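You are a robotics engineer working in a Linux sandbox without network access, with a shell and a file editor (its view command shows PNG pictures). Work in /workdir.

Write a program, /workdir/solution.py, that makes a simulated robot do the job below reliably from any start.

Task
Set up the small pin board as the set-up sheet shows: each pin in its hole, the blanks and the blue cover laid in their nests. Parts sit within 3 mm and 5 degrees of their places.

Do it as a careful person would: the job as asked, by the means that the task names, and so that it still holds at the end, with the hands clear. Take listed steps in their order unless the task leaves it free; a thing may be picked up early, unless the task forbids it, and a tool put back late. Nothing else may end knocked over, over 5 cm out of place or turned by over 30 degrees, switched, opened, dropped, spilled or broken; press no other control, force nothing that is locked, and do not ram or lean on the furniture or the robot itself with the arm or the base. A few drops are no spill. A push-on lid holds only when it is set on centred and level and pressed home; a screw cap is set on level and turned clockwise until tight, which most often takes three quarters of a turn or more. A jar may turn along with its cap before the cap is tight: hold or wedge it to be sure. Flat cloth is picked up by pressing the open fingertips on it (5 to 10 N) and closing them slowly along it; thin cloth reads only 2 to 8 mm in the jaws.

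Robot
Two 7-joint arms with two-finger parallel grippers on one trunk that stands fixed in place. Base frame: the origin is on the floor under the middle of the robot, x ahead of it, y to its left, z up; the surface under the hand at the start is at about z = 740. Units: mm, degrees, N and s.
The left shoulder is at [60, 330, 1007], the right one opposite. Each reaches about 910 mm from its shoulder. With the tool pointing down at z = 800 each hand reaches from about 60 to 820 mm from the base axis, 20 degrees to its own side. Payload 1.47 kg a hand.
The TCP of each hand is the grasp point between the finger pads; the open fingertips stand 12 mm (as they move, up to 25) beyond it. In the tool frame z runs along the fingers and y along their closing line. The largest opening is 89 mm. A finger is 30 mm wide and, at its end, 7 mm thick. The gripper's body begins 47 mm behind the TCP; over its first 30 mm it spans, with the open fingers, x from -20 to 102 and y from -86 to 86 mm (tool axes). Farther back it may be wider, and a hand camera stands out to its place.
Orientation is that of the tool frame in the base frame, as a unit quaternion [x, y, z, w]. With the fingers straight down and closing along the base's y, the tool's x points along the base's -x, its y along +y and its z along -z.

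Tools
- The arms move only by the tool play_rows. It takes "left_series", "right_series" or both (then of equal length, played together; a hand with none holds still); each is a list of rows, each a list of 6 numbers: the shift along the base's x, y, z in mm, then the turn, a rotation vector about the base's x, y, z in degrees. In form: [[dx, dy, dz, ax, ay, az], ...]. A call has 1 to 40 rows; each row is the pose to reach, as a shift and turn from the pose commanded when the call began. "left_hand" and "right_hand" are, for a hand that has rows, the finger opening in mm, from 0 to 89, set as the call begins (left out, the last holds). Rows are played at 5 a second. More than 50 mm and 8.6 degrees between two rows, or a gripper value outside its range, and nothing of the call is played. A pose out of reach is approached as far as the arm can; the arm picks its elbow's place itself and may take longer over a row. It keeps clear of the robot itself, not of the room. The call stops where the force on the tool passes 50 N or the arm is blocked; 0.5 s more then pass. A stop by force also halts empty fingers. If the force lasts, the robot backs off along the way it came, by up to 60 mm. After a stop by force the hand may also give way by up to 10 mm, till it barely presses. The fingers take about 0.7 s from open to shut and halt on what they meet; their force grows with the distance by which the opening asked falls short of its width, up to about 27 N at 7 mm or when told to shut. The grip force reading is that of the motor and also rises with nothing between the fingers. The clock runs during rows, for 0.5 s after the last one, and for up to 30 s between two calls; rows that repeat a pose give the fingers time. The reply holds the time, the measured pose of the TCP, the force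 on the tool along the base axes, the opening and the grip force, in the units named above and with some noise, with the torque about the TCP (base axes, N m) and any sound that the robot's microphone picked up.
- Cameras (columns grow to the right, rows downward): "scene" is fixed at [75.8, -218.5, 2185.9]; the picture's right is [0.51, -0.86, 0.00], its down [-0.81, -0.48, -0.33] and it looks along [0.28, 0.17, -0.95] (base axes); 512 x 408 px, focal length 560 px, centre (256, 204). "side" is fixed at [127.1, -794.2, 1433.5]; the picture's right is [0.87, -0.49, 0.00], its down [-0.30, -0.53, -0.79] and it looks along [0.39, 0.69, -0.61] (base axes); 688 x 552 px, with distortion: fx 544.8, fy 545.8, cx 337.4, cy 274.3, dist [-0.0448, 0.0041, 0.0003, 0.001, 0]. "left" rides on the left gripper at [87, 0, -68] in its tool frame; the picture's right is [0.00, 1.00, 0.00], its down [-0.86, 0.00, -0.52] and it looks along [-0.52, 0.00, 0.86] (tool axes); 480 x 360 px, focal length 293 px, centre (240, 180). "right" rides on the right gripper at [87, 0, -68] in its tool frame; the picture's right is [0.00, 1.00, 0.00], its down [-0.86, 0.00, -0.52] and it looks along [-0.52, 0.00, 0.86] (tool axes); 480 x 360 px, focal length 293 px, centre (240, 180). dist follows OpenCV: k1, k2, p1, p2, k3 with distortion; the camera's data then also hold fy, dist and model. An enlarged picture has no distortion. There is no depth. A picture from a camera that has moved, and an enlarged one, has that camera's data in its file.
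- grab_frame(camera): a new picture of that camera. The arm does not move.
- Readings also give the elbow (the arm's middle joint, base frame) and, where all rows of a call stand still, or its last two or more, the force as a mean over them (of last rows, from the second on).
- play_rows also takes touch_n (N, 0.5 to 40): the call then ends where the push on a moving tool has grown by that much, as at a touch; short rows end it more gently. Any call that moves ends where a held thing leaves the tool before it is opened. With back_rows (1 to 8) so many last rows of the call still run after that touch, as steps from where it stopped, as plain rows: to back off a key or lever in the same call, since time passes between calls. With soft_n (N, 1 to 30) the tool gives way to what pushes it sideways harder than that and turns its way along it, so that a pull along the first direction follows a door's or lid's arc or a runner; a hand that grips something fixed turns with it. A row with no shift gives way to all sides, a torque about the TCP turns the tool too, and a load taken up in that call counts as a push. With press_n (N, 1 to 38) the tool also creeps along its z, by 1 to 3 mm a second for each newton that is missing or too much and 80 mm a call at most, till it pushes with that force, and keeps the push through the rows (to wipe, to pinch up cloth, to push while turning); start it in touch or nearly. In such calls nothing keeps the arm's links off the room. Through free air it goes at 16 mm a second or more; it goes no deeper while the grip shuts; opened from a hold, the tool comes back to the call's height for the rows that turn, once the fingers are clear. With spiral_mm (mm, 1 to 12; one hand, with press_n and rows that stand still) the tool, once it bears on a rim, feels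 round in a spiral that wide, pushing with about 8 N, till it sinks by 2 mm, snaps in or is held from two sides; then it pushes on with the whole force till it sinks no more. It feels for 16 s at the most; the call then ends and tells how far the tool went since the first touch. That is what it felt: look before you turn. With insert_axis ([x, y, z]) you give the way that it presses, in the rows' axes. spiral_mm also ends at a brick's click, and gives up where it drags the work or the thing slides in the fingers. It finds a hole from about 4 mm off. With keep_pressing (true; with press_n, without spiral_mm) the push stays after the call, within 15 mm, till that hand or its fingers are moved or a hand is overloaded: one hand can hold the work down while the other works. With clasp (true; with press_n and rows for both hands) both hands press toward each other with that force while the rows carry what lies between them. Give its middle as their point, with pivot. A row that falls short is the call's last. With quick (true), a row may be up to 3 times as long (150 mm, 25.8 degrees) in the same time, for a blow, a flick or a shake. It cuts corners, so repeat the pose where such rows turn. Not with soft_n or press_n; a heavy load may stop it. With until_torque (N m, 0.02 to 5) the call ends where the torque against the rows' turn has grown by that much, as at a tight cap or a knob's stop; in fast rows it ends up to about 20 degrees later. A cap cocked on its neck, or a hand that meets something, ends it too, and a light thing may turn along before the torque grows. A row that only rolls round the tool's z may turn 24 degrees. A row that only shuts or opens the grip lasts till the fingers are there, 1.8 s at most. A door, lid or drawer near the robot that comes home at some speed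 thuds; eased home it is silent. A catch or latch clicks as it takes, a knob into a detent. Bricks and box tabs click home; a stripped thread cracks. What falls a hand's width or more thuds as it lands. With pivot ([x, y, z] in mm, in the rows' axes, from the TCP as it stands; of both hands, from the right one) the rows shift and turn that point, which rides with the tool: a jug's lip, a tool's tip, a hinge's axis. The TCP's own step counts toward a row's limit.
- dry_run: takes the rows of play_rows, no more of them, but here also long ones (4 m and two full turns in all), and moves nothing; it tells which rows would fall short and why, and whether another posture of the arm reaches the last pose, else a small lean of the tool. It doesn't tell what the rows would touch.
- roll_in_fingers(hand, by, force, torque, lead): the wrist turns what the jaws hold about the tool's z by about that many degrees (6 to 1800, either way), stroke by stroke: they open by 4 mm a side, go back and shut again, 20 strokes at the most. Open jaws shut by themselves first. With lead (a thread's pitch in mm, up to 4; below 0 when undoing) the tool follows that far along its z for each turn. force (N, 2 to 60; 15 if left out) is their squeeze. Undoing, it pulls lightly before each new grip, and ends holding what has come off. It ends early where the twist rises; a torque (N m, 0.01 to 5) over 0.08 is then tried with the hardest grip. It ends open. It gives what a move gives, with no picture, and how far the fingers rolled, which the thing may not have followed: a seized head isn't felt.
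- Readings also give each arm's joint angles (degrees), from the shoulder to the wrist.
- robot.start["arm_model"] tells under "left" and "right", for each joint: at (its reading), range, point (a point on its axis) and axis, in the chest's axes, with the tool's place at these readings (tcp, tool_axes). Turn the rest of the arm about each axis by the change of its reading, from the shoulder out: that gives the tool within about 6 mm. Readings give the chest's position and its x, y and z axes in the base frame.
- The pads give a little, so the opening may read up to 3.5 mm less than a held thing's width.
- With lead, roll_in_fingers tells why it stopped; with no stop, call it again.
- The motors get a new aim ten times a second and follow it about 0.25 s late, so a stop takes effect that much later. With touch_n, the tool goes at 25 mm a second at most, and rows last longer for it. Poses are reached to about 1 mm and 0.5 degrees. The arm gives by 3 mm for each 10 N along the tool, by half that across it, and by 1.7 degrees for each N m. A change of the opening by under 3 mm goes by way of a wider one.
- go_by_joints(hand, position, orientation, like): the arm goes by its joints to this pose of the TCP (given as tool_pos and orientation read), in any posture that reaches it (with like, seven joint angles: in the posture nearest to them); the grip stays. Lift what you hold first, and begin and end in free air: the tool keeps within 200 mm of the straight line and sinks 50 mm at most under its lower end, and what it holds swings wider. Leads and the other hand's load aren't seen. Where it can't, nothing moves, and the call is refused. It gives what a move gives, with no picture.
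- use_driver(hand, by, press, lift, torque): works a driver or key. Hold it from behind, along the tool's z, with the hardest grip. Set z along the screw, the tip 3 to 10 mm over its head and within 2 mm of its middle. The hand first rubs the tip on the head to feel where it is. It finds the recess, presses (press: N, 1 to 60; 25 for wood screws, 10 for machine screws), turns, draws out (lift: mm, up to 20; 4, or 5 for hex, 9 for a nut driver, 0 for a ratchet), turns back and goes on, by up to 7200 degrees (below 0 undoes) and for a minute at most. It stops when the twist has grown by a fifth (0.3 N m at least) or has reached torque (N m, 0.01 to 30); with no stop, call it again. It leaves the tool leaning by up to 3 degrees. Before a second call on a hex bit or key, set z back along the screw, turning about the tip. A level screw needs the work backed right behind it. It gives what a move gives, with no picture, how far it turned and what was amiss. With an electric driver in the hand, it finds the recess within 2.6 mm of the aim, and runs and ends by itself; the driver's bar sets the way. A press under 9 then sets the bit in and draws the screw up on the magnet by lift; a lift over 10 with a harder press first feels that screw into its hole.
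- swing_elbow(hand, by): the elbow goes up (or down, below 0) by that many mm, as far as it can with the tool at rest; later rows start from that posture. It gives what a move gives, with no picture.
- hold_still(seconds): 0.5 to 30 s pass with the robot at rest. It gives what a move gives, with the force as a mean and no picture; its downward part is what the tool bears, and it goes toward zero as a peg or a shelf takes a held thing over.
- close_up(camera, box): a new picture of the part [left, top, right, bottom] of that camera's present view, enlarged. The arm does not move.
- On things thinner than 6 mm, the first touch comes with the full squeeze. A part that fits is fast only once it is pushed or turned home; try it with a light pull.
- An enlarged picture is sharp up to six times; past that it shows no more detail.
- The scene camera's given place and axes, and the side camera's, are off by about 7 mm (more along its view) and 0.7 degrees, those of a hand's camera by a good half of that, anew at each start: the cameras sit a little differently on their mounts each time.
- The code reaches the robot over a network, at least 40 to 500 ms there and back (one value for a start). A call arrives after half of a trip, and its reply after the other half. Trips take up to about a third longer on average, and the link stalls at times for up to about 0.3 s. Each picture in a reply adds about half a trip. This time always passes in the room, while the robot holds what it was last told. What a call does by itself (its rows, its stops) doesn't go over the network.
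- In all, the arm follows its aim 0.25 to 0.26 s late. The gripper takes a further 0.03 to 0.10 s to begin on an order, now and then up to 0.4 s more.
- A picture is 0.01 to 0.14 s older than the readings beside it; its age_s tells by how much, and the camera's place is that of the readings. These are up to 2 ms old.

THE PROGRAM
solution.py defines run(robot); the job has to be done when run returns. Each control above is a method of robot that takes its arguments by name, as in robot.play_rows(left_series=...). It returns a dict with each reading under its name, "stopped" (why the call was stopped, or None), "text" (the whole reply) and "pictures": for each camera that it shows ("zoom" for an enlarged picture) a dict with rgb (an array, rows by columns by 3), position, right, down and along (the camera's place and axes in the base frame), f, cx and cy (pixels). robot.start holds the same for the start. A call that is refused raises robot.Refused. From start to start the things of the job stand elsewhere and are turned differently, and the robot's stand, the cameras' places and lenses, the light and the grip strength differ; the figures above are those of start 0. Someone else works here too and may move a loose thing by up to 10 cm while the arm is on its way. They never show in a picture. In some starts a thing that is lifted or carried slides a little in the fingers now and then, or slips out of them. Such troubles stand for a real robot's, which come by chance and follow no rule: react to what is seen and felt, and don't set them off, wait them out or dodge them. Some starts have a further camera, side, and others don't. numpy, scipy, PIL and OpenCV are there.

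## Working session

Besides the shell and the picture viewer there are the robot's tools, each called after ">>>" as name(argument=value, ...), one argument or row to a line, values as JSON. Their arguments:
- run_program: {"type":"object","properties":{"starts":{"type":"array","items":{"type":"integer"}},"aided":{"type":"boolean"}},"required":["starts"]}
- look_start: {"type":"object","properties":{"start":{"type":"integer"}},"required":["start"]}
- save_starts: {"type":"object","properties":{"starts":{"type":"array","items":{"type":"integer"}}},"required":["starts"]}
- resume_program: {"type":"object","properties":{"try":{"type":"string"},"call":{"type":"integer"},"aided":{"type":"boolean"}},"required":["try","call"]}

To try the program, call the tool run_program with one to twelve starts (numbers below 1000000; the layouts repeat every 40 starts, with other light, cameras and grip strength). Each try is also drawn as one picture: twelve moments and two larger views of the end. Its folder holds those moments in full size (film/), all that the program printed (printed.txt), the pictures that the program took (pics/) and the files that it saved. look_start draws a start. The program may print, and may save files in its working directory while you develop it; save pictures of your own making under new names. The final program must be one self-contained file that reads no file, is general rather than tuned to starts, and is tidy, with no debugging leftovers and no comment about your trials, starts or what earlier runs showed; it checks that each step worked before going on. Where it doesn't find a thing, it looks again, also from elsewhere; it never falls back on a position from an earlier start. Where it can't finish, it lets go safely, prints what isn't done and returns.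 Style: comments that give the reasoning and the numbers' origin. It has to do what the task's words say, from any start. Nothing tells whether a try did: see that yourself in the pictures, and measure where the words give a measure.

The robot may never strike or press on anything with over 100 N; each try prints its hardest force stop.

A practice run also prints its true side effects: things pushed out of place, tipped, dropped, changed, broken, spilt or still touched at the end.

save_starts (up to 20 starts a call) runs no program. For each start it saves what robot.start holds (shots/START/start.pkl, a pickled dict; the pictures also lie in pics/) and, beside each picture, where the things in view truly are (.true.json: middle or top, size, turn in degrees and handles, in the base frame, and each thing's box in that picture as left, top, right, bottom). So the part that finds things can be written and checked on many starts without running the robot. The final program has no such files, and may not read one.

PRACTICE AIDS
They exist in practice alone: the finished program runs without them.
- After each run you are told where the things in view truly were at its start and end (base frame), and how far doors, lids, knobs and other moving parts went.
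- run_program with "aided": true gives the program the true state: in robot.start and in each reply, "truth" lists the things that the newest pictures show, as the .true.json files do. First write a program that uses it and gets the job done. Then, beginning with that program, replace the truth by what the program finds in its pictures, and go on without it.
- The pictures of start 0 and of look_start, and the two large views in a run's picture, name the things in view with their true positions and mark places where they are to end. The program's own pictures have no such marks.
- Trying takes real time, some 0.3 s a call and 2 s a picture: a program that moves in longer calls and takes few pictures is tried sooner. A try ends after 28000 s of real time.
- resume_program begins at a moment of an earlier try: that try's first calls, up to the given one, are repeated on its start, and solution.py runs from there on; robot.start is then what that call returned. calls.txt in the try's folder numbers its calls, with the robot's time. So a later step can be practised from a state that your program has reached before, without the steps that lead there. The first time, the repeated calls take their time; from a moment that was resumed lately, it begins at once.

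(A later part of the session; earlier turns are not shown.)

```bash
cd /workdir && cat src/50_find.py
```

```text
# ---------------------------------------------------------------------------
# Finding things: a coarse search in plan view, then a fit of the outline
# ---------------------------------------------------------------------------

# How far a fit may stray from its first guess: mm along x, y, z, then degrees about them.
FREE = (10, 10, 10, 20, 20, 20)
LEVEL = (10, 10, 0, 0, 0, 20)
# Likeness: chance edges seldom give over 0.4, a thing in plain view gives 0.55 to 0.95.
DOUBTFUL, LIKELY, SURE = 0.4, 0.5, 0.64
UNCOVERED = 0.7         # a part with another lying on it gives less


def seen_edges(view, shape, pose):
    """The outline points that a view shows, with the directions along and across the edge."""
    eye = view.camera.p
    points, along = shape.edges(pose.into(eye))
    points, along = pose.out(points), along @ pose.R.T
    rays = unit(points - eye)
    across = np.cross(along, rays)
    share = np.linalg.norm(across, axis=1)       # a foreshortened piece counts for less
    keep = view.shows(points)
    if shape is PIN and pose.tilt < 8 and abs(pose.p[2] + PIN.tip - SEAT_Z) < 3:
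        keep &= points[:, 2] > pose.p[2] + PIN.shoulder - 1      # the spigot is in a hole
    return points[keep], unit(np.cross(rays, across))[keep], unit(across)[keep], share[keep]


def fit(views, shape, pose, play=FREE, axes=np.eye(3), spans=(4, 3, 2, 1.5, 1)):
    """Move a shape's pose until its outline lies on the edges in the views.

    play is counted along and about the given axes. spans are the distances to look for an edge
    in each round.
    """
    freedom = np.kron(np.eye(2), axes) * np.r_[play[:3], np.radians(play[3:])]
    used = np.zeros(6)
    for span in spans:
        rows, gaps, weights = [], [], []
        for view in views:
            points, along, across, share = seen_edges(view, shape, pose)
            if len(points) < 8:
                continue
            pixel = 1 / view.pixels_per_mm(pose.p)
            steps = np.linspace(-1, 1, 25) * max(span, 1.8 * pixel)
            comb = (points[:, None, None] + steps[:, None, None] * across[:, None, None]
                    + np.array([-0.5, 0.5])[:, None] * along[:, None, None])
            profile = sample(view.colours, view.project(comb)).mean(axis=2)
            slope = np.linalg.norm(np.gradient(profile, steps / pixel, axis=1), axis=2)
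            slope *= view.shows(comb[:, :, 0])
            # Take the crest that is strongest, with a preference for near ones.
            before, here, after = slope[:, :-2], slope[:, 1:-1], slope[:, 2:]
            merit = (np.sqrt(here) * (here >= before) * (here >= after) * (before * after > 0)
                     * np.exp(-(steps[1:-1] / steps[-1]) ** 2))
            best = np.arange(len(points)), merit.argmax(axis=1)
            nudge = (after - before)[best] / np.maximum(2 * (2 * here - before - after)[best], 1e-6)
            gaps.append(steps[1:-1][best[1]] + np.clip(nudge, -1, 1) * (steps[1] - steps[0]))
            strength = merit[best] ** 4 / (merit[best] ** 4 + FAINT_EDGE ** 2)
            weights.append(share * strength / (0.3 + pixel) ** 2)
            rows.append(np.c_[across, np.cross(points - pose.p, across)] @ freedom)
        if not rows:
            break
        rows, gaps, weights = (np.concatenate(each) for each in (rows, gaps, weights))
        step = np.zeros(6)
        for outlier in span * np.array([1.0, 0.5, 0.3, 0.25]):
            trusted = rows.T * weights / (1 + ((gaps - rows @ step) / outlier) ** 2) ** 2
            step = np.linalg.solve(trusted @ rows + np.eye(6), trusted @ gaps - used)
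        used += step
        change = freedom @ step
        pose = Pose(pose.p + change[:3], turn(np.degrees(change[3:])) @ pose.R)
    return pose


def gleam(view, axis):
    """The share of a lying pin, given as points on its axis, whose back is brighter than both flanks."""
    side = unit(np.cross(axis[-1] - axis[0], axis[0] - view.camera.p))
    grey = sample(view.colours, view.project(axis + np.reshape([-7.3, -2.5, 0, 2.5, 7.3], (5, 1, 1)) * side))[..., 0] + 5
    return ramp(grey[1:4].max(axis=0) / grey[[0, 4]].max(axis=0), 0.95, 1.25).mean()


def likeness(views, shape, pose):
    """From 0 to 1: how much of the outline lies on edges, round a plain surface of the right colour."""
    total = weight = 0.0
    for view in views:
        points, along, across, share = seen_edges(view, shape, pose)
        skin = pose.out(shape.skin)
        skin = skin[view.shows(skin)]
        if len(points) < 8 or len(skin) < 3:
            continue
        pixel = max(1 / view.pixels_per_mm(pose.p), 0.4)

        def contrast(direction, at):
            one, other = (sample(view.colours, view.project(at + s * pixel * direction)) for s in (1, -1))
            return np.sum((one - other) ** 2, axis=1) / 4

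        on, beside = contrast(across, points), contrast(along, points)
        # Shading runs along a pin too: the edge must also stand out from one of its sides.
        beside += np.minimum(*(contrast(across, points + s * pixel * across) for s in (2.5, -2.5)))
        sharp = on / (on + 2 * beside + (FAINT_EDGE / 2) ** 2)
        # Any stripe has the two long sides, so the ends have to show as well.
        lengthwise = (along @ pose.R @ shape.long_axis) ** 2
        edge = np.sqrt(np.prod([np.average(sharp, weights=share * part + 1e-3)
                                for part in (lengthwise, 1 - lengthwise)]))
        # Steel mirrors the green mat in places, so colour counts by its root only.
        colour = np.sqrt(sample(view.materials, view.project(skin))[:, shape.material].mean())
        plain = np.mean(1 / (1 + contrast(pose.R @ shape.long_axis, skin) / (2 * FAINT_EDGE) ** 2))
        lying_pin = shape is PIN and pose.tilt > 70
        total += share.sum() * edge * colour * plain * (gleam(view, skin) if lying_pin else 1)
        weight += share.sum()
    return total / weight if weight else 0.0


class PlanView:
    """The views laid over each other on one level. Only what is at that height lines up."""

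    CELL = 1.5      # mm; about a pixel of the pictures taken from high up
    low, high = np.array([130.0, -760.0]), np.array([930.0, 700.0])     # the table, as far as the arms reach

    def __init__(self, views, z):
        self.z, size = z, tuple(((self.high - self.low) / self.CELL).astype(int))
        to_base = np.array([[self.CELL, 0, self.low[0]], [0, self.CELL, self.low[1]], [0, 0, z]])
        layers, count = np.zeros((*size[::-1], 2 + len(MATERIALS)), np.float32), np.zeros(size[::-1], np.float32)
        xs, ys = (self.low[i] + self.CELL * np.arange(size[i]) for i in (0, 1))
        for view in views:
            camera = view.camera
            lens = np.array([[view.f, 0, view.centre[0]], [0, view.f, view.centre[1]], [0, 0, 1]])
            mapping = lens @ camera.R.T @ (to_base - np.outer(camera.p, UP))

            def lay(image):
                return cv2.warpPerspective(image, mapping, size, flags=cv2.INTER_LINEAR | cv2.WARP_INVERSE_MAP)

            steep = np.hypot(xs - camera.p[0], ys[:, None] - camera.p[1]) < 1.2 * (camera.p[2] - z)
            shown = (cv2.erode(lay(view.clear), np.ones((5, 5))) > 0.99) & steep
            if not shown.any():
                continue
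            sharpness = self.CELL * view.f / (camera.p[2] - z)
            colours = lay(cv2.GaussianBlur(view.colours, None, 0.4 * sharpness))
            dx, dy = (cv2.Sobel(colours, -1, *order, scale=1 / 8)[shown] for order in ((1, 0), (0, 1)))
            xx, yy, xy = (dx * dx).sum(axis=1), (dy * dy).sum(axis=1), (dx * dy).sum(axis=1)
            # With its angle doubled, an edge reads the same whichever side is the brighter.
            edges = np.c_[xx - yy, 2 * xy] / (xx + yy + FAINT_EDGE ** 2)[:, None]
            layers[shown] += np.c_[edges, lay(view.materials)[shown]]
            count += shown
        self.layers = cv2.split(layers / np.maximum(count[..., None], 1.3))       # one view alone proves little

    def spread(self, layer, points, values):
        """For each cell, the mean of a layer times values over the points laid round that cell."""
        cells = (points[:, :2] / self.CELL).round().astype(int)
        half = np.abs(cells).max(axis=0)
        kernel = np.zeros(2 * half[::-1] + 1, np.float32)
        np.add.at(kernel, tuple((cells + half).T[::-1]), values / len(points))
        return cv2.filter2D(self.layers[layer], -1, kernel, borderType=cv2.BORDER_CONSTANT)

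    def match(self, outline, skin, material, yaws, bare=None):
        """The places where a flat pattern fits, best first, as (score, pose).

        skin are points that show the material, bare points that must not.
        """
        best, best_yaw = np.zeros_like(self.layers[0]), np.zeros_like(self.layers[0])
        for yaw in yaws:
            axes = turn(UP * yaw).T
            points, (x, y, _) = outline[0] @ axes, (outline[1] @ axes).T
            score = self.spread(0, points, y * y - x * x) + self.spread(1, points, -2 * x * y)
            score *= self.spread(2 + material, skin @ axes, 1.0) ** 2
            if bare is not None:
                score *= 1 - self.spread(2 + material, bare @ axes, 1.0)
            best_yaw[score > best] = yaw
            best = np.maximum(best, score)
        peaks = np.argwhere((best == maximum_filter(best, 9)) & (best > 0.1))
        for cell in sorted(map(tuple, peaks), key=lambda cell: -best[cell]):
            yield float(best[cell]), Pose.flat(*self.low + self.CELL * np.array(cell[::-1]), self.z, best_yaw[cell])


def pin_pose(middle, axis):
    """A pin's roll does not show; its frame is taken with y level, the way the fingers close on it."""
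    tilt = np.degrees(np.arccos(np.clip(axis[2], -1, 1)))
    return Pose(middle, turn(UP * bearing(axis)) @ turn([0, tilt, 0]) if tilt > 8 else np.eye(3))


def rest(shape, pose):
    """The nearby pose in which the shape rests squarely on a level surface, or None.

    The heights of these surfaces are known better than a camera can tell them.
    """
    surfaces = np.array([TABLE_Z, BOARD_Z])
    if shape is not PIN:
        heights, square, slant = surfaces + shape.height, Pose.flat(*pose.p, pose.yaw), 6
    elif pose.tilt < 45:
        heights, square, slant = np.r_[surfaces, SEAT_Z] - PIN.tip, pin_pose(pose.p, UP), 8
    else:
        heights, square = surfaces + PIN_RADIUS, pin_pose(pose.p, heading(bearing(pose.axis)))
        slant = 6 if pose.p[2] < BOARD_Z else 2.5       # higher up, it may rest on its spigot
    step = min(heights - pose.p[2], key=abs)
    if abs(step) < 2.8 and abs(square.tilt - pose.tilt) < slant:
        return square.shifted(UP * step)
    return None


def best_of(views, shape, poses):
    return max((Thing(shape, pose, likeness(views, shape, pose)) for pose in poses), key=lambda thing: thing.merit)


def showing(views, shape, pose):
    return [view for view in views if view.shows(pose.out(shape.skin)).any()]


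def settle(views, shape, guess):
    """Fit a shape that rests at a known height. Edges side by side can trap a fit, so it has several starts."""
    starts = [guess, *(guess.shifted(4.5 * turn(UP * angle) @ guess.R[:, 1]) for angle in range(0, 360, 90)),
              *(Pose(guess.p, turn(UP * angle) @ guess.R) for angle in (6, -6))]
    views = showing(views, shape, guess)
    return best_of(views, shape, [fit(views, shape, start, LEVEL, spans=(3, 2, 1.5, 1)) for start in starts])


def locate(views, shape, *guesses):
    """Fit a shape in views from several places, starting from each guess; returns the best fit."""
    def fitted(guess):
        pose = fit(views, shape, guess)
        resting = rest(shape, pose)
        if resting:
            return fit(views, shape, resting, LEVEL, spans=(2, 1))
        return pin_pose(pose.p, pose.axis) if shape is PIN else pose

    views = showing(views, shape, guesses[0])
    return best_of(views, shape, map(fitted, guesses))


def relocate(views, thing):
    """A tilted thing is blurred in plan view, so its first fit may be a false one: hop out of it."""
    for _ in range(4):
        p, R = thing.pose.p, thing.pose.R
        ways = np.r_[R.T, -R.T]
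        hop = locate(views, thing.shape, *[Pose(p + 9 * way, R) for way in ways],
                     *[Pose(p, turn(14 * way) @ R) for way in ways[[0, 1, 3, 4]]])
        if hop.merit < thing.merit + 0.02:
            break
        thing = hop
    return thing


def patterns(shape):
    """The ways a shape can lie, likeliest first, as (height, lines, skin, yaws, poses in the pattern)."""
    def tilted(z, *rotvecs):
        return [Pose(UP * z, turn(sign * np.array(rotvec))) for rotvec in rotvecs for sign in (1, -1)]

    if shape is PIN:
        # Standing, a pin shows a ring where its dome begins.
        ring = PIN_LENGTH - 5
        head = trace(circle(PIN.width), 1.5), lattice(8, 8, 3), [0], [Pose.flat(0, 0, PIN.top - ring)]
        # Lying, its flanks mirror the ground and hardly show, but the gleam on its back does, 5 mm
        # over its axis. Lines across, beyond its ends, count against stripes that run on.
        flank = np.array([(0.94 * z, 0.6 * r, 0) for r, z in PIN.spigot + PIN.body[1:]])
        lines = [flank, flank * [1, -1, 1], [(-39, -8, 0), (-39, 8, 0)], [(39, -8, 0), (39, 8, 0)]]
        back = joined(trace(line, 1.5) for line in lines), lattice(40, 8, 3), range(0, 360, 10)
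        return [(TABLE_Z + ring, *head), (SEAT_Z + ring, *head), (BOARD_Z + ring, *head),
                (TABLE_Z + PIN_RADIUS + 5, *back, tilted(-5, (0, 90, 0))),
                (BOARD_Z + PIN_RADIUS + 5, *back, tilted(-5, (0, 90, 0), (0, 55, 0))),
                (BOARD_Z + 3, *back, tilted(-5, (0, 65, 0), (0, 115, 0)))]
    flat = shape.outline, shape.skin, range(0, shape.symmetry, 4)
    surfaces = (TABLE_Z, BOARD_Z) if shape.height > 10 else (BOARD_Z, TABLE_Z)
    return ([(z + shape.height, *flat, [Pose.flat(0, 0, 0)]) for z in surfaces]
            + [(z + shape.height + 11, *flat, tilted(0, (20, 0, 0), (0, 12, 0))) for z in surfaces])


def on_a_sheet(points, things):
    """Whether what seems to be at these points is rather a sheet's edge, or a drawing on it.

    Near the table the margin is narrow, as a pin may have rolled right up to the sheet.
    """
    margin = np.minimum(0.7 * (points[..., 2] - TABLE_Z), 20)
    return any((thing.distance(points) < margin).any() for thing in things if thing.shape is SHEET)


def seen_twice(part, other):
    """Parts may lie across each other, but one that coincides with another is that one seen again."""
    # Heights are seen least well, and count for less. A wrong shape fits only roughly.
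    gaps = other.shape.distance(other.pose.into(part.hull) * [1, 1, 0.3])
    if other.merit > UNCOVERED:
        return np.mean(gaps < 8) > 0.4
    return gaps.max() < 4 if part.shape is other.shape else np.mean(gaps < 8) > 0.7


def plausible(thing, others):
    """Whether a thing can be where it seems to be, among the others."""
    skin, hull = thing.pose.out(thing.shape.skin), thing.hull
    parts = [other for other in others if other.shape in PARTS]
    if on_a_sheet(skin, others):
        return False
    if thing.shape is not PIN:
        return clearance(skin, others) > -2 and not any(seen_twice(thing, part) for part in parts)
    # A pin is not seen through a part, and it is borne on both sides of its middle.
    hidden = any(clearance(thing.pose.p + UP * np.c_[0:40], [part]) < 0 for part in parts)
    borne = np.min([hull[:, 2] - TABLE_Z] + [other.distance(hull) for other in others], axis=0) < 3.5
    levers = (hull[borne] - thing.pose.p) @ heading(bearing(thing.pose.axis))
    return not hidden and clearance(skin, others) > 5 and borne.any() and levers.min() < 9 and levers.max() > -9


def search(views, shape, count, known, errors=()):
    """Find up to count things of a shape, besides the known things.

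    errors are earlier sightings that came to nothing; the same again is believed less each time.
    """
    found, sightings = [], []

    def belief(thing):
        doubts = sum(error.shape is shape and error.distance(thing.pose.p) < 3 for error in errors)
        if shape is not PIN:
            doubts += not rest(shape, thing.pose)       # a tilted outline fits chance edges more easily
        elif thing.pose.tilt > 8:                       # the steel between two slots passes for a lying pin
            doubts += 2 * any(part.distance(thing.pose.p) < 20 for part in known if part.shape is PIERCED)
        return thing.merit * 0.9 ** doubts

    def is_free(spot):
        others = [other for other in known + found if shape is PIN or other.shape is not shape]     # blanks stack
        return clearance(spot[None], others) > (6.5 if shape is PIN else 1) and not on_a_sheet(spot, known)

    def accept(least):
        for thing in sorted(sightings, key=belief, reverse=True):
            if belief(thing) > least and len(found) < count and plausible(thing, known + found):
                found.append(thing)

    for z, outline, skin, yaws, poses in patterns(shape):
        if len(found) == count:
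            break
        matches = PlanView(views, z).match(outline, skin, shape.material, yaws)
        for score, place in islice((match for match in matches if is_free(match[1].p)), count - len(found) + 8):
            guesses = [place @ pose for pose in poses]
            fits = [locate(views, shape, *guesses)]
            if len(poses) > 2 and DOUBTFUL < fits[0].merit:
                fits = [relocate(views, fits[0])]
            if len(poses) > 1 and DOUBTFUL < score:
                fits += [settle(views, shape, guess) for guess in guesses if rest(shape, guess)]
            sightings += [Thing(shape, thing.pose, np.sqrt(thing.merit * score)) for thing in fits]
        accept(SURE)
    accept(DOUBTFUL if shape is PIN else 0.9 * LIKELY)
    return found


def find_sheets(views, board):
    """The set-up sheet and the step card, from the straight edges on which they stand behind the board."""
    half = SHEET.length / 2
    foot, strip = trace([(-half, 0, 0), (half, 0, 0)], 3), lattice(SHEET.length, 14, 6)
    face = Pose(np.zeros(3), turn([SHEET_SLOPE, 0, 0])) @ Pose.flat(0, SHEET.width / 2, 0)
    feet = []
    for score, pose in PlanView(views, TABLE_Z).match(foot, strip + [0, 10, 0], SHEET.material,
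                                                      np.arange(-125, -54, 1.0), bare=strip - [0, 12, 0]):
        if score > 0.2 and pose.p[0] > board.p[0] and all(np.linalg.norm(pose.p - other.p) > 1.8 * half for other in feet):
            feet.append(pose)
    return [Thing(SHEET, pose @ face) for pose in feet]
```

```bash
cd /workdir && cat src/60_arm.py src/70_plan.py
```

```text
# ---------------------------------------------------------------------------
# Arms
# ---------------------------------------------------------------------------

@lru_cache
def hand_points(opening):
    """Points all over the hand, in the tool frame. Where they are sparse, the boxes are 5 mm oversize."""
    def surface(box, step):
        low, high = np.array(box, float)
        points = np.array(list(product(*(np.linspace(a, b, int((b - a) / step) + 2) for a, b in zip(low, high)))))
        return points[((points == low) | (points == high)).any(axis=1)]

    rest_of_hand = [[(-25, -53, -60), (25, 53, -42)],           # palm
                    [(-43, -53, -165), (43, 53, -72)],          # body
                    [(-67, -30, -160), (-43, 30, -100)],        # cable box
                    [(43, -25, -110), (107, 25, -52)],          # camera
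                    [(-52, -52, -300), (52, 52, -165)]]         # flange and wrist
    return np.concatenate([surface(box, 4.5 if box[1, 2] > 0 else 8) for box in finger_boxes(opening)]
                          + [surface(box, 14) for box in rest_of_hand])


class Arm:
    """One arm: its readings, its camera and its moves, all in absolute poses."""

    ROW_MM, ROW_DEGREES, MAX_ROWS = 40.0, 7.5, 38       # under play_rows' 50 mm, 8.6 degrees, 40
    PARKED_JOINTS = [-40, -15, 0, 117, 0, 78, 0]        # elbow up, and far from all limits

    def __init__(self, robot, name, readings):
        self.robot, self.name, self.readings = robot, name, readings
        self.side = 1 if name == "left" else -1
        self.shoulder = np.add(readings["chest position"], readings["arm_model"][name]["point"][0])
        picture = readings["pictures"][name]
        axes = np.column_stack([picture["right"], picture["down"], picture["along"]])
        self.given_mount = self.pose.inverse() @ Pose(picture["position"], turn(turn_of(axes)))
        self.mount, self.cast = self.given_mount, np.ones(3)
        self.load = None        # what it holds, as a thing in the tool's frame

    def reading(self, key):
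        return self.readings[f"{self.name}_{key}"]

    @property
    def pose(self):
        return Pose(np.array(self.reading("tool_pos"), float),
                    Rotation.from_quat(self.reading("orientation")).as_matrix())

    @property
    def opening(self):
        return self.reading("opening")

    def holds(self, shape):
        return shape.width - 4.5 < self.opening < shape.width + 2.5      # the pads give up to 3.5

    def look(self, points=None):
        """A picture; with points, one enlarged to take just them in."""
        if points is None:
            return View(self.robot.grab_frame(camera=self.name)["pictures"][self.name], self)
        whole = View(self.robot.start["pictures"][self.name], self)
        size = np.array(whole.rgb.shape[1::-1])
        pixels = np.clip(whole.project(points), 0, size)
        half = size / 2 * np.clip(((np.ptp(pixels, axis=0) + 60) / size).max(), 1 / 3, 1)
        middle = np.clip((pixels.min(axis=0) + pixels.max(axis=0)) / 2, half, size - half)
        box = np.r_[middle - half, middle + half].round().astype(int).tolist()
        return View(self.robot.close_up(camera=self.name, box=box)["pictures"]["zoom"], self)

    def wrist_angles(self, pose):
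        """A pose's lean (a rotation vector), and its yaw counted the way the last joint can go.

        That joint is in mid-range with the camera facing away from the shoulder, and ends 175
        degrees to either side. Returns (lean, outward direction, yaw from there).
        """
        lean = swing(-UP, pose.axis)
        outward = bearing(pose.p - 247 * pose.axis - self.shoulder)
        return lean, outward, wrap(bearing(turn(-lean) @ pose.R[:, 0]) - outward)

    def strain(self, pose):
        """0 for a pose in easy reach, rising to about 3 at the arm's limits, infinite beyond.

        From the arm's model: the wrist joint is 247 mm behind the TCP and 76 mm off the tool's
        axis, and upper arm and forearm are 649 mm long together.
        """
        behind = pose.p - 247 * pose.axis
        normal = np.cross(UP, behind - self.shoulder)
        wrist = behind + 76 * unit(np.cross(normal, pose.axis))
        reach = np.linalg.norm(wrist - self.shoulder)
        twist = abs(self.wrist_angles(pose)[2])
        if not (np.linalg.norm(normal) > 170 and reach < 644 and twist < 165 and wrist[2] > SAFE_Z + 45):
            return np.inf
        return 3 * (ramp(reach, 570, 644) ** 2 + ramp(reach, 240, 100) ** 2 + ramp(twist, 60, 165) ** 2)

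    def path(self, goals, pace=1.0):
        """Poses one row apart, on straight lines from here through the goals."""
        poses = []
        for a, b in zip([self.pose, *goals], goals):
            (lean_a, *yaw_a), (lean_b, *yaw_b) = self.wrist_angles(a), self.wrist_angles(b)

            def between(t):
                return Pose(a.p + t * (b.p - a.p), turn(lean_a + t * (lean_b - lean_a))
                            @ pointing_down((1 - t) * sum(yaw_a) + t * sum(yaw_b)))

            rate = max(np.linalg.norm(turn_of(between(t + 0.1).R @ between(t).R.T)) / 0.1
                       for t in (0.0, 0.45, 0.9))
            rows = max(np.linalg.norm(b.p - a.p) / self.ROW_MM, rate / self.ROW_DEGREES) / pace
            poses += [between(t) for t in np.linspace(0, 1, int(rows) + 2)[1:]]
        return poses

    def series(self, poses):
        # Rows count from the measured pose, so each call also takes out the last one's error.
        now = self.pose
        return {f"{self.name}_series":
                [np.r_[pose.p - now.p, turn_of(pose.R @ now.R.T)].tolist() for pose in poses]}

    def can_follow(self, goals):
        pace = 2.0
        while len(poses := self.path(goals, pace)) > self.MAX_ROWS:
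            pace *= 1.3
        return "fall short" not in self.robot.dry_run(**self.series(poses))["text"]

    def play(self, poses, opening=None, **options):
        """One play_rows call; returns why it was stopped, or None."""
        if opening is not None:
            options[f"{self.name}_hand"] = float(opening)
        reply = self.robot.play_rows(**self.series(poses), **options)
        self.readings.update(reply)
        if self.load and not self.holds(self.load.shape):
            lost, self.load = self.load, None
            raise Failed(f"the {lost.shape.name} slipped out of the fingers")
        return reply["stopped"]

    def move(self, *goals, pace=1.0, opening=None):
        """Go through free air; a stop on the way is a failure."""
        poses = self.path(goals, pace) + [goals[-1]]
        for first in range(0, len(poses), self.MAX_ROWS):
            # A further call begins where the last should have ended, so no step gets too long.
            stopped = self.play(poses[max(first - 1, 0):first + self.MAX_ROWS], None if first else opening)
            if stopped:
                raise Failed(stopped)
        if np.linalg.norm(self.pose.p - goals[-1].p) > 20:
            raise Failed(f"the {self.name} arm fell short")

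    def align(self, goal, within=0.5):
        """Short moves are the precise ones (about 0.3 mm), so close in on a pose in several."""
        for _ in range(8):
            miss = self.pose.p - goal.p
            if max(np.linalg.norm(miss * [1, 1, 0.4]), np.linalg.norm(turn_of(self.pose.R @ goal.R.T))) < within:
                break
            if np.linalg.norm(self.reading("wrist_force")) > 8:
                raise Failed(f"the {self.name} hand touches something")
            # Part of a small miss is scatter that the next move draws anew; to undo it all would overshoot.
            self.move(goal.shifted(0.3 * np.clip(miss, -1, 1)), pace=0.5)

    def lower(self, goal):
        """Go down among the things: gently, and in stretches short enough to keep the line."""
        for left in np.arange(0, self.pose.p[2] - goal.p[2] - 3, 22)[::-1]:
            stopped = self.play(self.path([goal.shifted(UP * left)], pace=0.2), touch_n=6)
            if stopped and self.pose.p[2] > goal.p[2] + 3:
                raise Failed(f"on the way down, {stopped}")

    def press(self, force, depth, roll=(0, 0, 0), **options):
        """Creep straight down till the tool bears on something, which is due within depth."""
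        # It creeps about 2 mm a second for each newton, and there are 5 rows a second.
        rows = min(int((depth + 2) / (0.4 * force)) + 3, self.MAX_ROWS)
        pose = Pose(self.pose.p, turn(roll) @ self.pose.R)
        self.play([pose] * rows, press_n=force, insert_axis=[0, 0, -1], **options)

    def bear_evenly(self, depth):
        """Set both fingertips on a surface. A degree of roll lifts one by half a blank's thickness,
        and only the torque tells that: 8 N on one finger give about 0.3 N m."""
        self.press(8, depth)
        about = unit(np.cross(UP, self.pose.R[:, 1]))
        for _ in range(5):
            torque = about @ self.reading("ft_torque")
            if abs(torque) < 0.09:
                break
            self.press(8, 2, roll=4 * torque * about)

    def set_fingers(self, opening):
        self.load = None
        self.play([self.pose] * 3, opening)

    def grip(self, thing, pose_in_hand):
        self.set_fingers(0)
        if not self.holds(thing.shape):
            raise Failed(f"the fingers missed the {thing.shape.name}", thing)
        self.load = Thing(thing.shape, pose_in_hand)

    @property
    def parked(self):
        """A pose high up on the arm's own side."""
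        return Pose(self.shoulder + 400 * heading(40 * self.side) + 50 * UP, pointing_down(40 * self.side))

    def unwind(self):
        """Turn the last joint half way to mid-range. Near its ends, the pose does not tell which it is at."""
        angle = -self.side * self.reading("joint angles")[-1] / 2
        self.play([Pose(self.pose.p, turn(UP * part) @ self.pose.R) for part in np.linspace(0, angle, 13)])

    def straighten(self):
        """Undo any drift of the elbow. The tool may swing wide meanwhile, so this is done when parked."""
        with suppress(self.robot.Refused):      # the posture it has will serve, too
            self.readings.update(self.robot.go_by_joints(
                hand=self.name, position=self.parked.p.tolist(), like=self.PARKED_JOINTS,
                orientation=Rotation.from_matrix(self.parked.R).as_quat().tolist()))


# ---------------------------------------------------------------------------
# Planning: how to take a thing so that it can also be set down
# ---------------------------------------------------------------------------

@dataclass(eq=False)
class Place:
    """Where a thing is to go."""
    name: str
    shape: object
    pose: Pose
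    entry: float = BOARD_Z                   # below this height it is between pins or in a hole
    leeway: np.ndarray = (0.0, 0.0, 0.0)     # it comes down this far off the pins


def pin_place(board, hole):
    return Place(f"pin in {hole}", PIN, Pose.flat(*board.out(HOLES[hole])[:2], SEAT_Z - PIN.tip))


PIN_HOLES = "A6 B7 D7  G6 H7 J7  A2 B3 D3  G2 J2".split()


def places_on(board):
    """All that the set-up sheet asks for, in the order of the step card."""
    pin_tops = SEAT_Z + PIN_LENGTH

    def nest(shape, end_pin, side_pin, layer=0):
        # The part lies with its left end against one pin and its far side against two.
        middle = (HOLES[end_pin][0] + PIN_RADIUS + shape.length / 2,
                  HOLES[side_pin][1] - PIN_RADIUS - shape.width / 2, shape.height * (layer + 1))
        return Place(f"{'second ' * layer}{shape.name}", shape, board @ Pose.flat(*middle),
                     pin_tops, board.R @ [2.2, -3.5, 0.0])

    over_pins = board @ Pose.flat(*(HOLES["G2"] + HOLES["J2"]) / 2 + UP * PIERCED.height)
    return [*(pin_place(board, hole) for hole in PIN_HOLES),
            nest(STRIP, "A6", "B7"), nest(STRIP, "A6", "B7", layer=1),
            nest(NOTCHED, "G6", "H7"), nest(NOTCHED, "G6", "H7", layer=1),
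            Place(PIERCED.name, PIERCED, over_pins, pin_tops),
            nest(COVER, "A2", "B3")]


def lies_flush(thing, others):
    """Whether this is a blank with no room under its edges."""
    edges = thing.pose.out([[0, y * thing.shape.width / 2, -9] for y in (1.2, -1.2)])
    return thing.shape not in (PIN, COVER) and clearance(edges, others) < 0


def lies_under(thing, other):
    """Whether a part has another lying across it. Of the two, the lower one shows less well."""
    return (thing.shape in PARTS and other.shape in PARTS and thing.merit < min(other.merit, UNCOVERED)
            and np.mean(other.distance(thing.hull) < 2.5) > 0.1)


def pinch(point, axes, depth, width):
    """The tool pose whose pads close on point, with their lowest corner depth below it."""
    sine, cosine = -axes[2, 0], -axes[2, 2]
    # A tilted pad dips in with one corner; point is to be in the middle of what it covers.
    x = np.sign(sine) * max(PAD_HALF_WIDTH - max(depth, 2) / 2 / max(abs(sine), 1e-6), 0)
    z = tip_reach(width) - (depth - (PAD_HALF_WIDTH - abs(x)) * abs(sine)) / cosine
    return Pose(point - axes @ [x, 0, z], axes)


def grasps(thing, others):
    """The tool poses that take a thing, as (cost, key, pose). Grasps with one key hold it alike."""
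    shape, pose = thing.shape, thing.pose
    if shape is not PIN:
        # On a rib a blank can be gripped 7 mm deep. On a flat surface only the pads' corners get down
        # to it, as the fingertips stand out beyond the pads; and corners hold it only near its middle.
        if lies_flush(thing, others):
            depth, leans, offsets = -0.5, (15, -15, 30, -30), (0, 5, -5)
        else:
            depth, leans, offsets = 7.0, (0, 15, -15, 30, -30), (0, 25, -25, 42, -42)
        for spin, lean, x in product((0, 180), leans, offsets):
            middle = pose.out([x, 0, -shape.height / 2])
            yield (abs(lean) / 12 + abs(x) / 10, (spin, lean, x),
                   pinch(middle, pose.R @ pointing_down(spin, lean), depth, shape.width))
        return
    for spin, lean in product(range(0, 360, 15 if pose.tilt < 8 else 180), range(-105, 106, 15)):
        axes = pose.R @ pointing_down(spin, lean)
        if axes[2, 2] > -0.48:          # over 61 degrees from straight down
            continue
        if pose.tilt < 70 and abs(lean) <= 45:      # by the head, with the pads over its top 25 mm
            yield (lean / 22) ** 2, (lean,), Pose(pose.out(UP * (PIN.top - 15)) - 15 * axes[:, 2], axes)
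        if pose.tilt > 45:                          # across the body, 1.5 mm clear of what it lies on
            for z in (15, 21, 5, -7):
                yield abs(z - 15) / 15, (lean, z), pinch(pose.out(UP * z), axes, PIN_RADIUS - 1.5, PIN.width)


def crowding(points, things):
    """0 with 12 mm to spare, up to 4 for each thing that is nearer, infinite under 1 mm."""
    middle = points.mean(axis=0)
    radius = np.linalg.norm(points - middle, axis=1).max() + 12
    gaps = np.array([thing.distance(points).min() for thing in things if thing.distance(middle) < radius])
    if (gaps < 1).any() or points[:, 2].min() < TABLE_Z + 1:
        return np.inf
    return 4 * np.sum(ramp(gaps, 12, 0) ** 2)


def openings(shape):
    """Finger openings to go down with, as (cost, opening): less room needs a better aim."""
    return [(cost, shape.width + 2 * room) for cost, room in ((0, 9), (0.6, 5.5), (2, 3))]


def has_room(thing, others):
    """Whether the hand can take a thing without coming very near another."""
    hand = hand_points(thing.shape.width + 11)
    return any(crowding(pick.out(hand), others) < 4 for _, _, pick in grasps(thing, others))


def letting_go(shape):
    return shape.width + 10


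def touch_down(tool, place):
    """The tool's pose when letting go. Fingers that reach below a blank stop 1.5 mm short of what
    it is to lie on: resting on another blank, they would drag that along as they open."""
    pad = tool.out(corners(finger_boxes(place.shape.width)[0]))
    floor = max(place.pose.out(place.shape.hull)[:, 2].min(), BOARD_Z)
    return tool.shifted(UP * max(floor + 1.5 - pad[:, 2].min(), 0))


# Costs add up strain, crowding and slant. Standing up a pin that lies in the open costs about 6.
EASY = 10.0


@dataclass(eq=False)
class Transfer:
    cost: float
    arm: Arm
    opening: float
    pick: Pose
    put: Pose
    place: Place
    goal: Pose      # the place's pose, or one that looks the same


def transfers(thing, places, arms, others, limit=np.inf):
    """The ways to bring a thing to one of the places at a cost under the limit, best first."""
    shape = thing.shape
    spins = [Pose.flat(0, 0, 0, spin) for spin in range(0, 360, 15 if shape is PIN else shape.symmetry)]
    # At its place, the hand does come down on the board, and beside the first blank of a stack.
    beside = [other for other in others if shape is PIN or other.shape is not BOARD]

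    def best(options, further_cost, most):
        """The cheapest of (cost, ...) options; the slow further cost is worked out only where it matters."""
        choice = (most,)
        for cost, *option in sorted(options, key=lambda option: option[0]):
            if cost >= choice[0]:
                break
            choice = min(choice, (cost + further_cost(*option), *option), key=lambda option: option[0])
        return choice

    def turning(a, b):
        return np.linalg.norm(turn_of(a.R @ b.R.T)) / 400

    def room_to_pick(pick, opening):
        return crowding(pick.out(hand_points(opening)), others)

    def room_to_put(put, place, goal):
        if abs(put.R[2, 1]) > 0.2 or put.axis[2] > -0.48:
            return np.inf
        return crowding(put.out(hand_points(letting_go(shape))), beside)

    alike = {}
    for cost, key, pick in grasps(thing, others):
        alike.setdefault(key, []).append((cost, pick))
    ways = []
    for arm, picks in product(arms, alike.values()):
        pick_cost, *taking = best([(cost + arm.strain(pick) + turning(arm.pose, pick) + narrow, pick, opening)
                                   for cost, pick in picks for narrow, opening in openings(shape)],
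                                  room_to_pick, limit)
        if not taking:
            continue
        pick, opening = taking
        puts = []
        for place, spin in product(places, spins):
            goal = place.pose @ spin
            put = touch_down(goal @ thing.pose.inverse() @ pick, place)
            puts.append((arm.strain(put) + turning(pick, put) + 3 * (1 + put.axis[2]), put, place, goal))
        put_cost, *putting = best(puts, room_to_put, limit - pick_cost)
        if putting:
            ways.append(Transfer(pick_cost + put_cost, arm, opening, pick, *putting))
    return sorted(ways, key=lambda way: way.cost)


def roomy_holes(board, arms, others):
    """The board's spare holes, those first that both arms reach and that have room round them."""
    loose = [other for other in others if other.shape not in (BOARD, BLOCK)]

    def awkwardness(hole):
        spot = board.out(HOLES[hole] + UP * 5)
        strains = [arm.strain(Pose(spot + UP * 45, pointing_down(bearing(spot - arm.shoulder)))) for arm in arms]
        return np.minimum(strains, 6).sum() + 20 * ramp(min(other.distance(spot) for other in loose), 80, 0) ** 2

    return sorted((hole for hole in HOLES if hole not in PIN_HOLES), key=awkwardness)


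def detours(pin, board, arms, others):
    """Groups of places from which a pin can go on to its hole, if one grasp cannot get it there.

    A spare hole passes it to the other arm. A lying pin that the hand cannot take at a slant,
    as it must to stand it up, is first laid on the open board.
    """
    holes = roomy_holes(board, arms, others)
    spares = [pin_place(board, hole) for hole in holes[:6:2]]
    yield spares
    if pin.pose.tilt > 8:
        for hole, yaw in product(holes[:6:2], (90, 270, 180, 0)):
            laid = Thing(PIN, pin_pose(board.out(HOLES[hole] * 0.84 + UP * PIN_RADIUS), heading(yaw)))
            if transfers(laid, spares[:1], arms, others, EASY - 2):
                yield [Place("pin laid on the board", PIN, laid.pose)]


def overlaps(thing, shift, others):
    """How deep a sliding thing runs into each of the others, at seven points of its way."""
    # Raised by half a blank's thickness, the hull is clear of the ground and meets other blanks.
    hull = thing.hull + UP
    return np.array([[max(-other.distance(hull + part).min(), 0) for other in others]
                     for part in np.linspace(0, shift, 7)])


def strokes(thing, drafts, arms, others):
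    """Strokes of the shut fingers on top of a thing, as (arm, tool pose at the first touch, shift), best first.

    drafts are (cost, point to touch, shift, bearing of the fingers' width).
    """
    ways = []
    for (cost, point, shift, yaw), arm, spin in product(drafts, arms, (0, 180)):
        touch = Pose(point + UP * tip_reach(0), pointing_down(yaw + spin))
        cost += arm.strain(touch) + 3 * sum(unit(shift) @ way > 0.9 for way in thing.stuck)
        if cost == np.inf:
            continue
        # Pressed where it overhangs the board, a part would tip.
        ground = np.r_[point[:2], min(thing.hull[:, 2].min(), BOARD_Z) - 9] + np.linspace(0, shift, 7)
        if thing.pose.tilt > 0.1 or all(clearance(spot[None], others) < -8 for spot in ground):
            ways.append((cost + crowding(touch.out(hand_points(0)) + 2 * UP, others) / 4, arm, touch, shift))
    return [way[1:] for way in sorted(ways, key=lambda way: way[0]) if way[0] < np.inf]


def shoves(thing, arms, others):
    """Strokes that bring a thing into the open, where it lies too near another to be gripped."""
    shape, pose = thing.shape, thing.pose
    lengthwise = pose.R @ shape.long_axis
    top = pose.p + UP * (PIN_RADIUS if shape is PIN else 0)
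    freed = thing if shape is PIN else Thing(shape, Pose.flat(*pose.p, pose.yaw))
    _, _, grasp = min(grasps(freed, others), key=lambda grasp: grasp[0] + 100 * grasp[2].axis[2])
    hand = grasp.out(hand_points(shape.width + 7))
    slack = 2.0 if pose.tilt > 0.1 else 0.7         # how well the pose is known
    drafts = []
    for angle, distance in product(range(0, 360, 90 if shape is PIN else 45), (6, 10, 15, 22, 32, 45, 65, 90)):
        way = heading(bearing(lengthwise) + angle)
        depths = overlaps(thing, way * distance, others)
        if max((depths - depths[0]).max(), depths[-1].max()) > slack:
            continue
        cost = crowding(hand + way * distance, others) + distance / 8
        if shape is PIN and angle % 180:
            # A pin rolls half as far as the fingers go, and only as long as it stays under their tips.
            drafts += [(cost - lead / 3, top - way * lead, 2 * way * min(distance, lead + 13), bearing(way))
                       for lead in (12, 6, 0, -3, -6, -9)]
        else:       # drawn by its front end, a part keeps its course best
            drafts += [(cost, top + lead * (way @ lengthwise) * lengthwise, way * distance, bearing(way))
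                       for lead in ((0,) if shape is PIN or angle % 180 else (35, 0))]
    return strokes(thing, drafts, arms, others)


def nudges(part, place, arms, others):
    """Strokes that slide a part home from close by, where the pins leave no room to grip it.

    They go a little too far, so that the pins turn the part square.
    """
    shift = (place.pose.p - part.pose.p) * [1, 1, 0]
    depths = overlaps(Thing(part.shape, Pose(part.pose.p, place.pose.R)), shift + 0.4 * place.leeway, others)
    askew = max(abs(wrap(part.pose.yaw - place.pose.yaw, part.shape.symmetry)), 2 * part.pose.tilt)
    if np.linalg.norm(shift) > 60 or askew > 12 or (depths - depths[0]).max() > 0.7 or len(part.stuck) > 1:
        return []
    return strokes(part, [(0, part.pose.p, shift - 0.4 * place.leeway, place.pose.yaw + 90)], arms, others)
```

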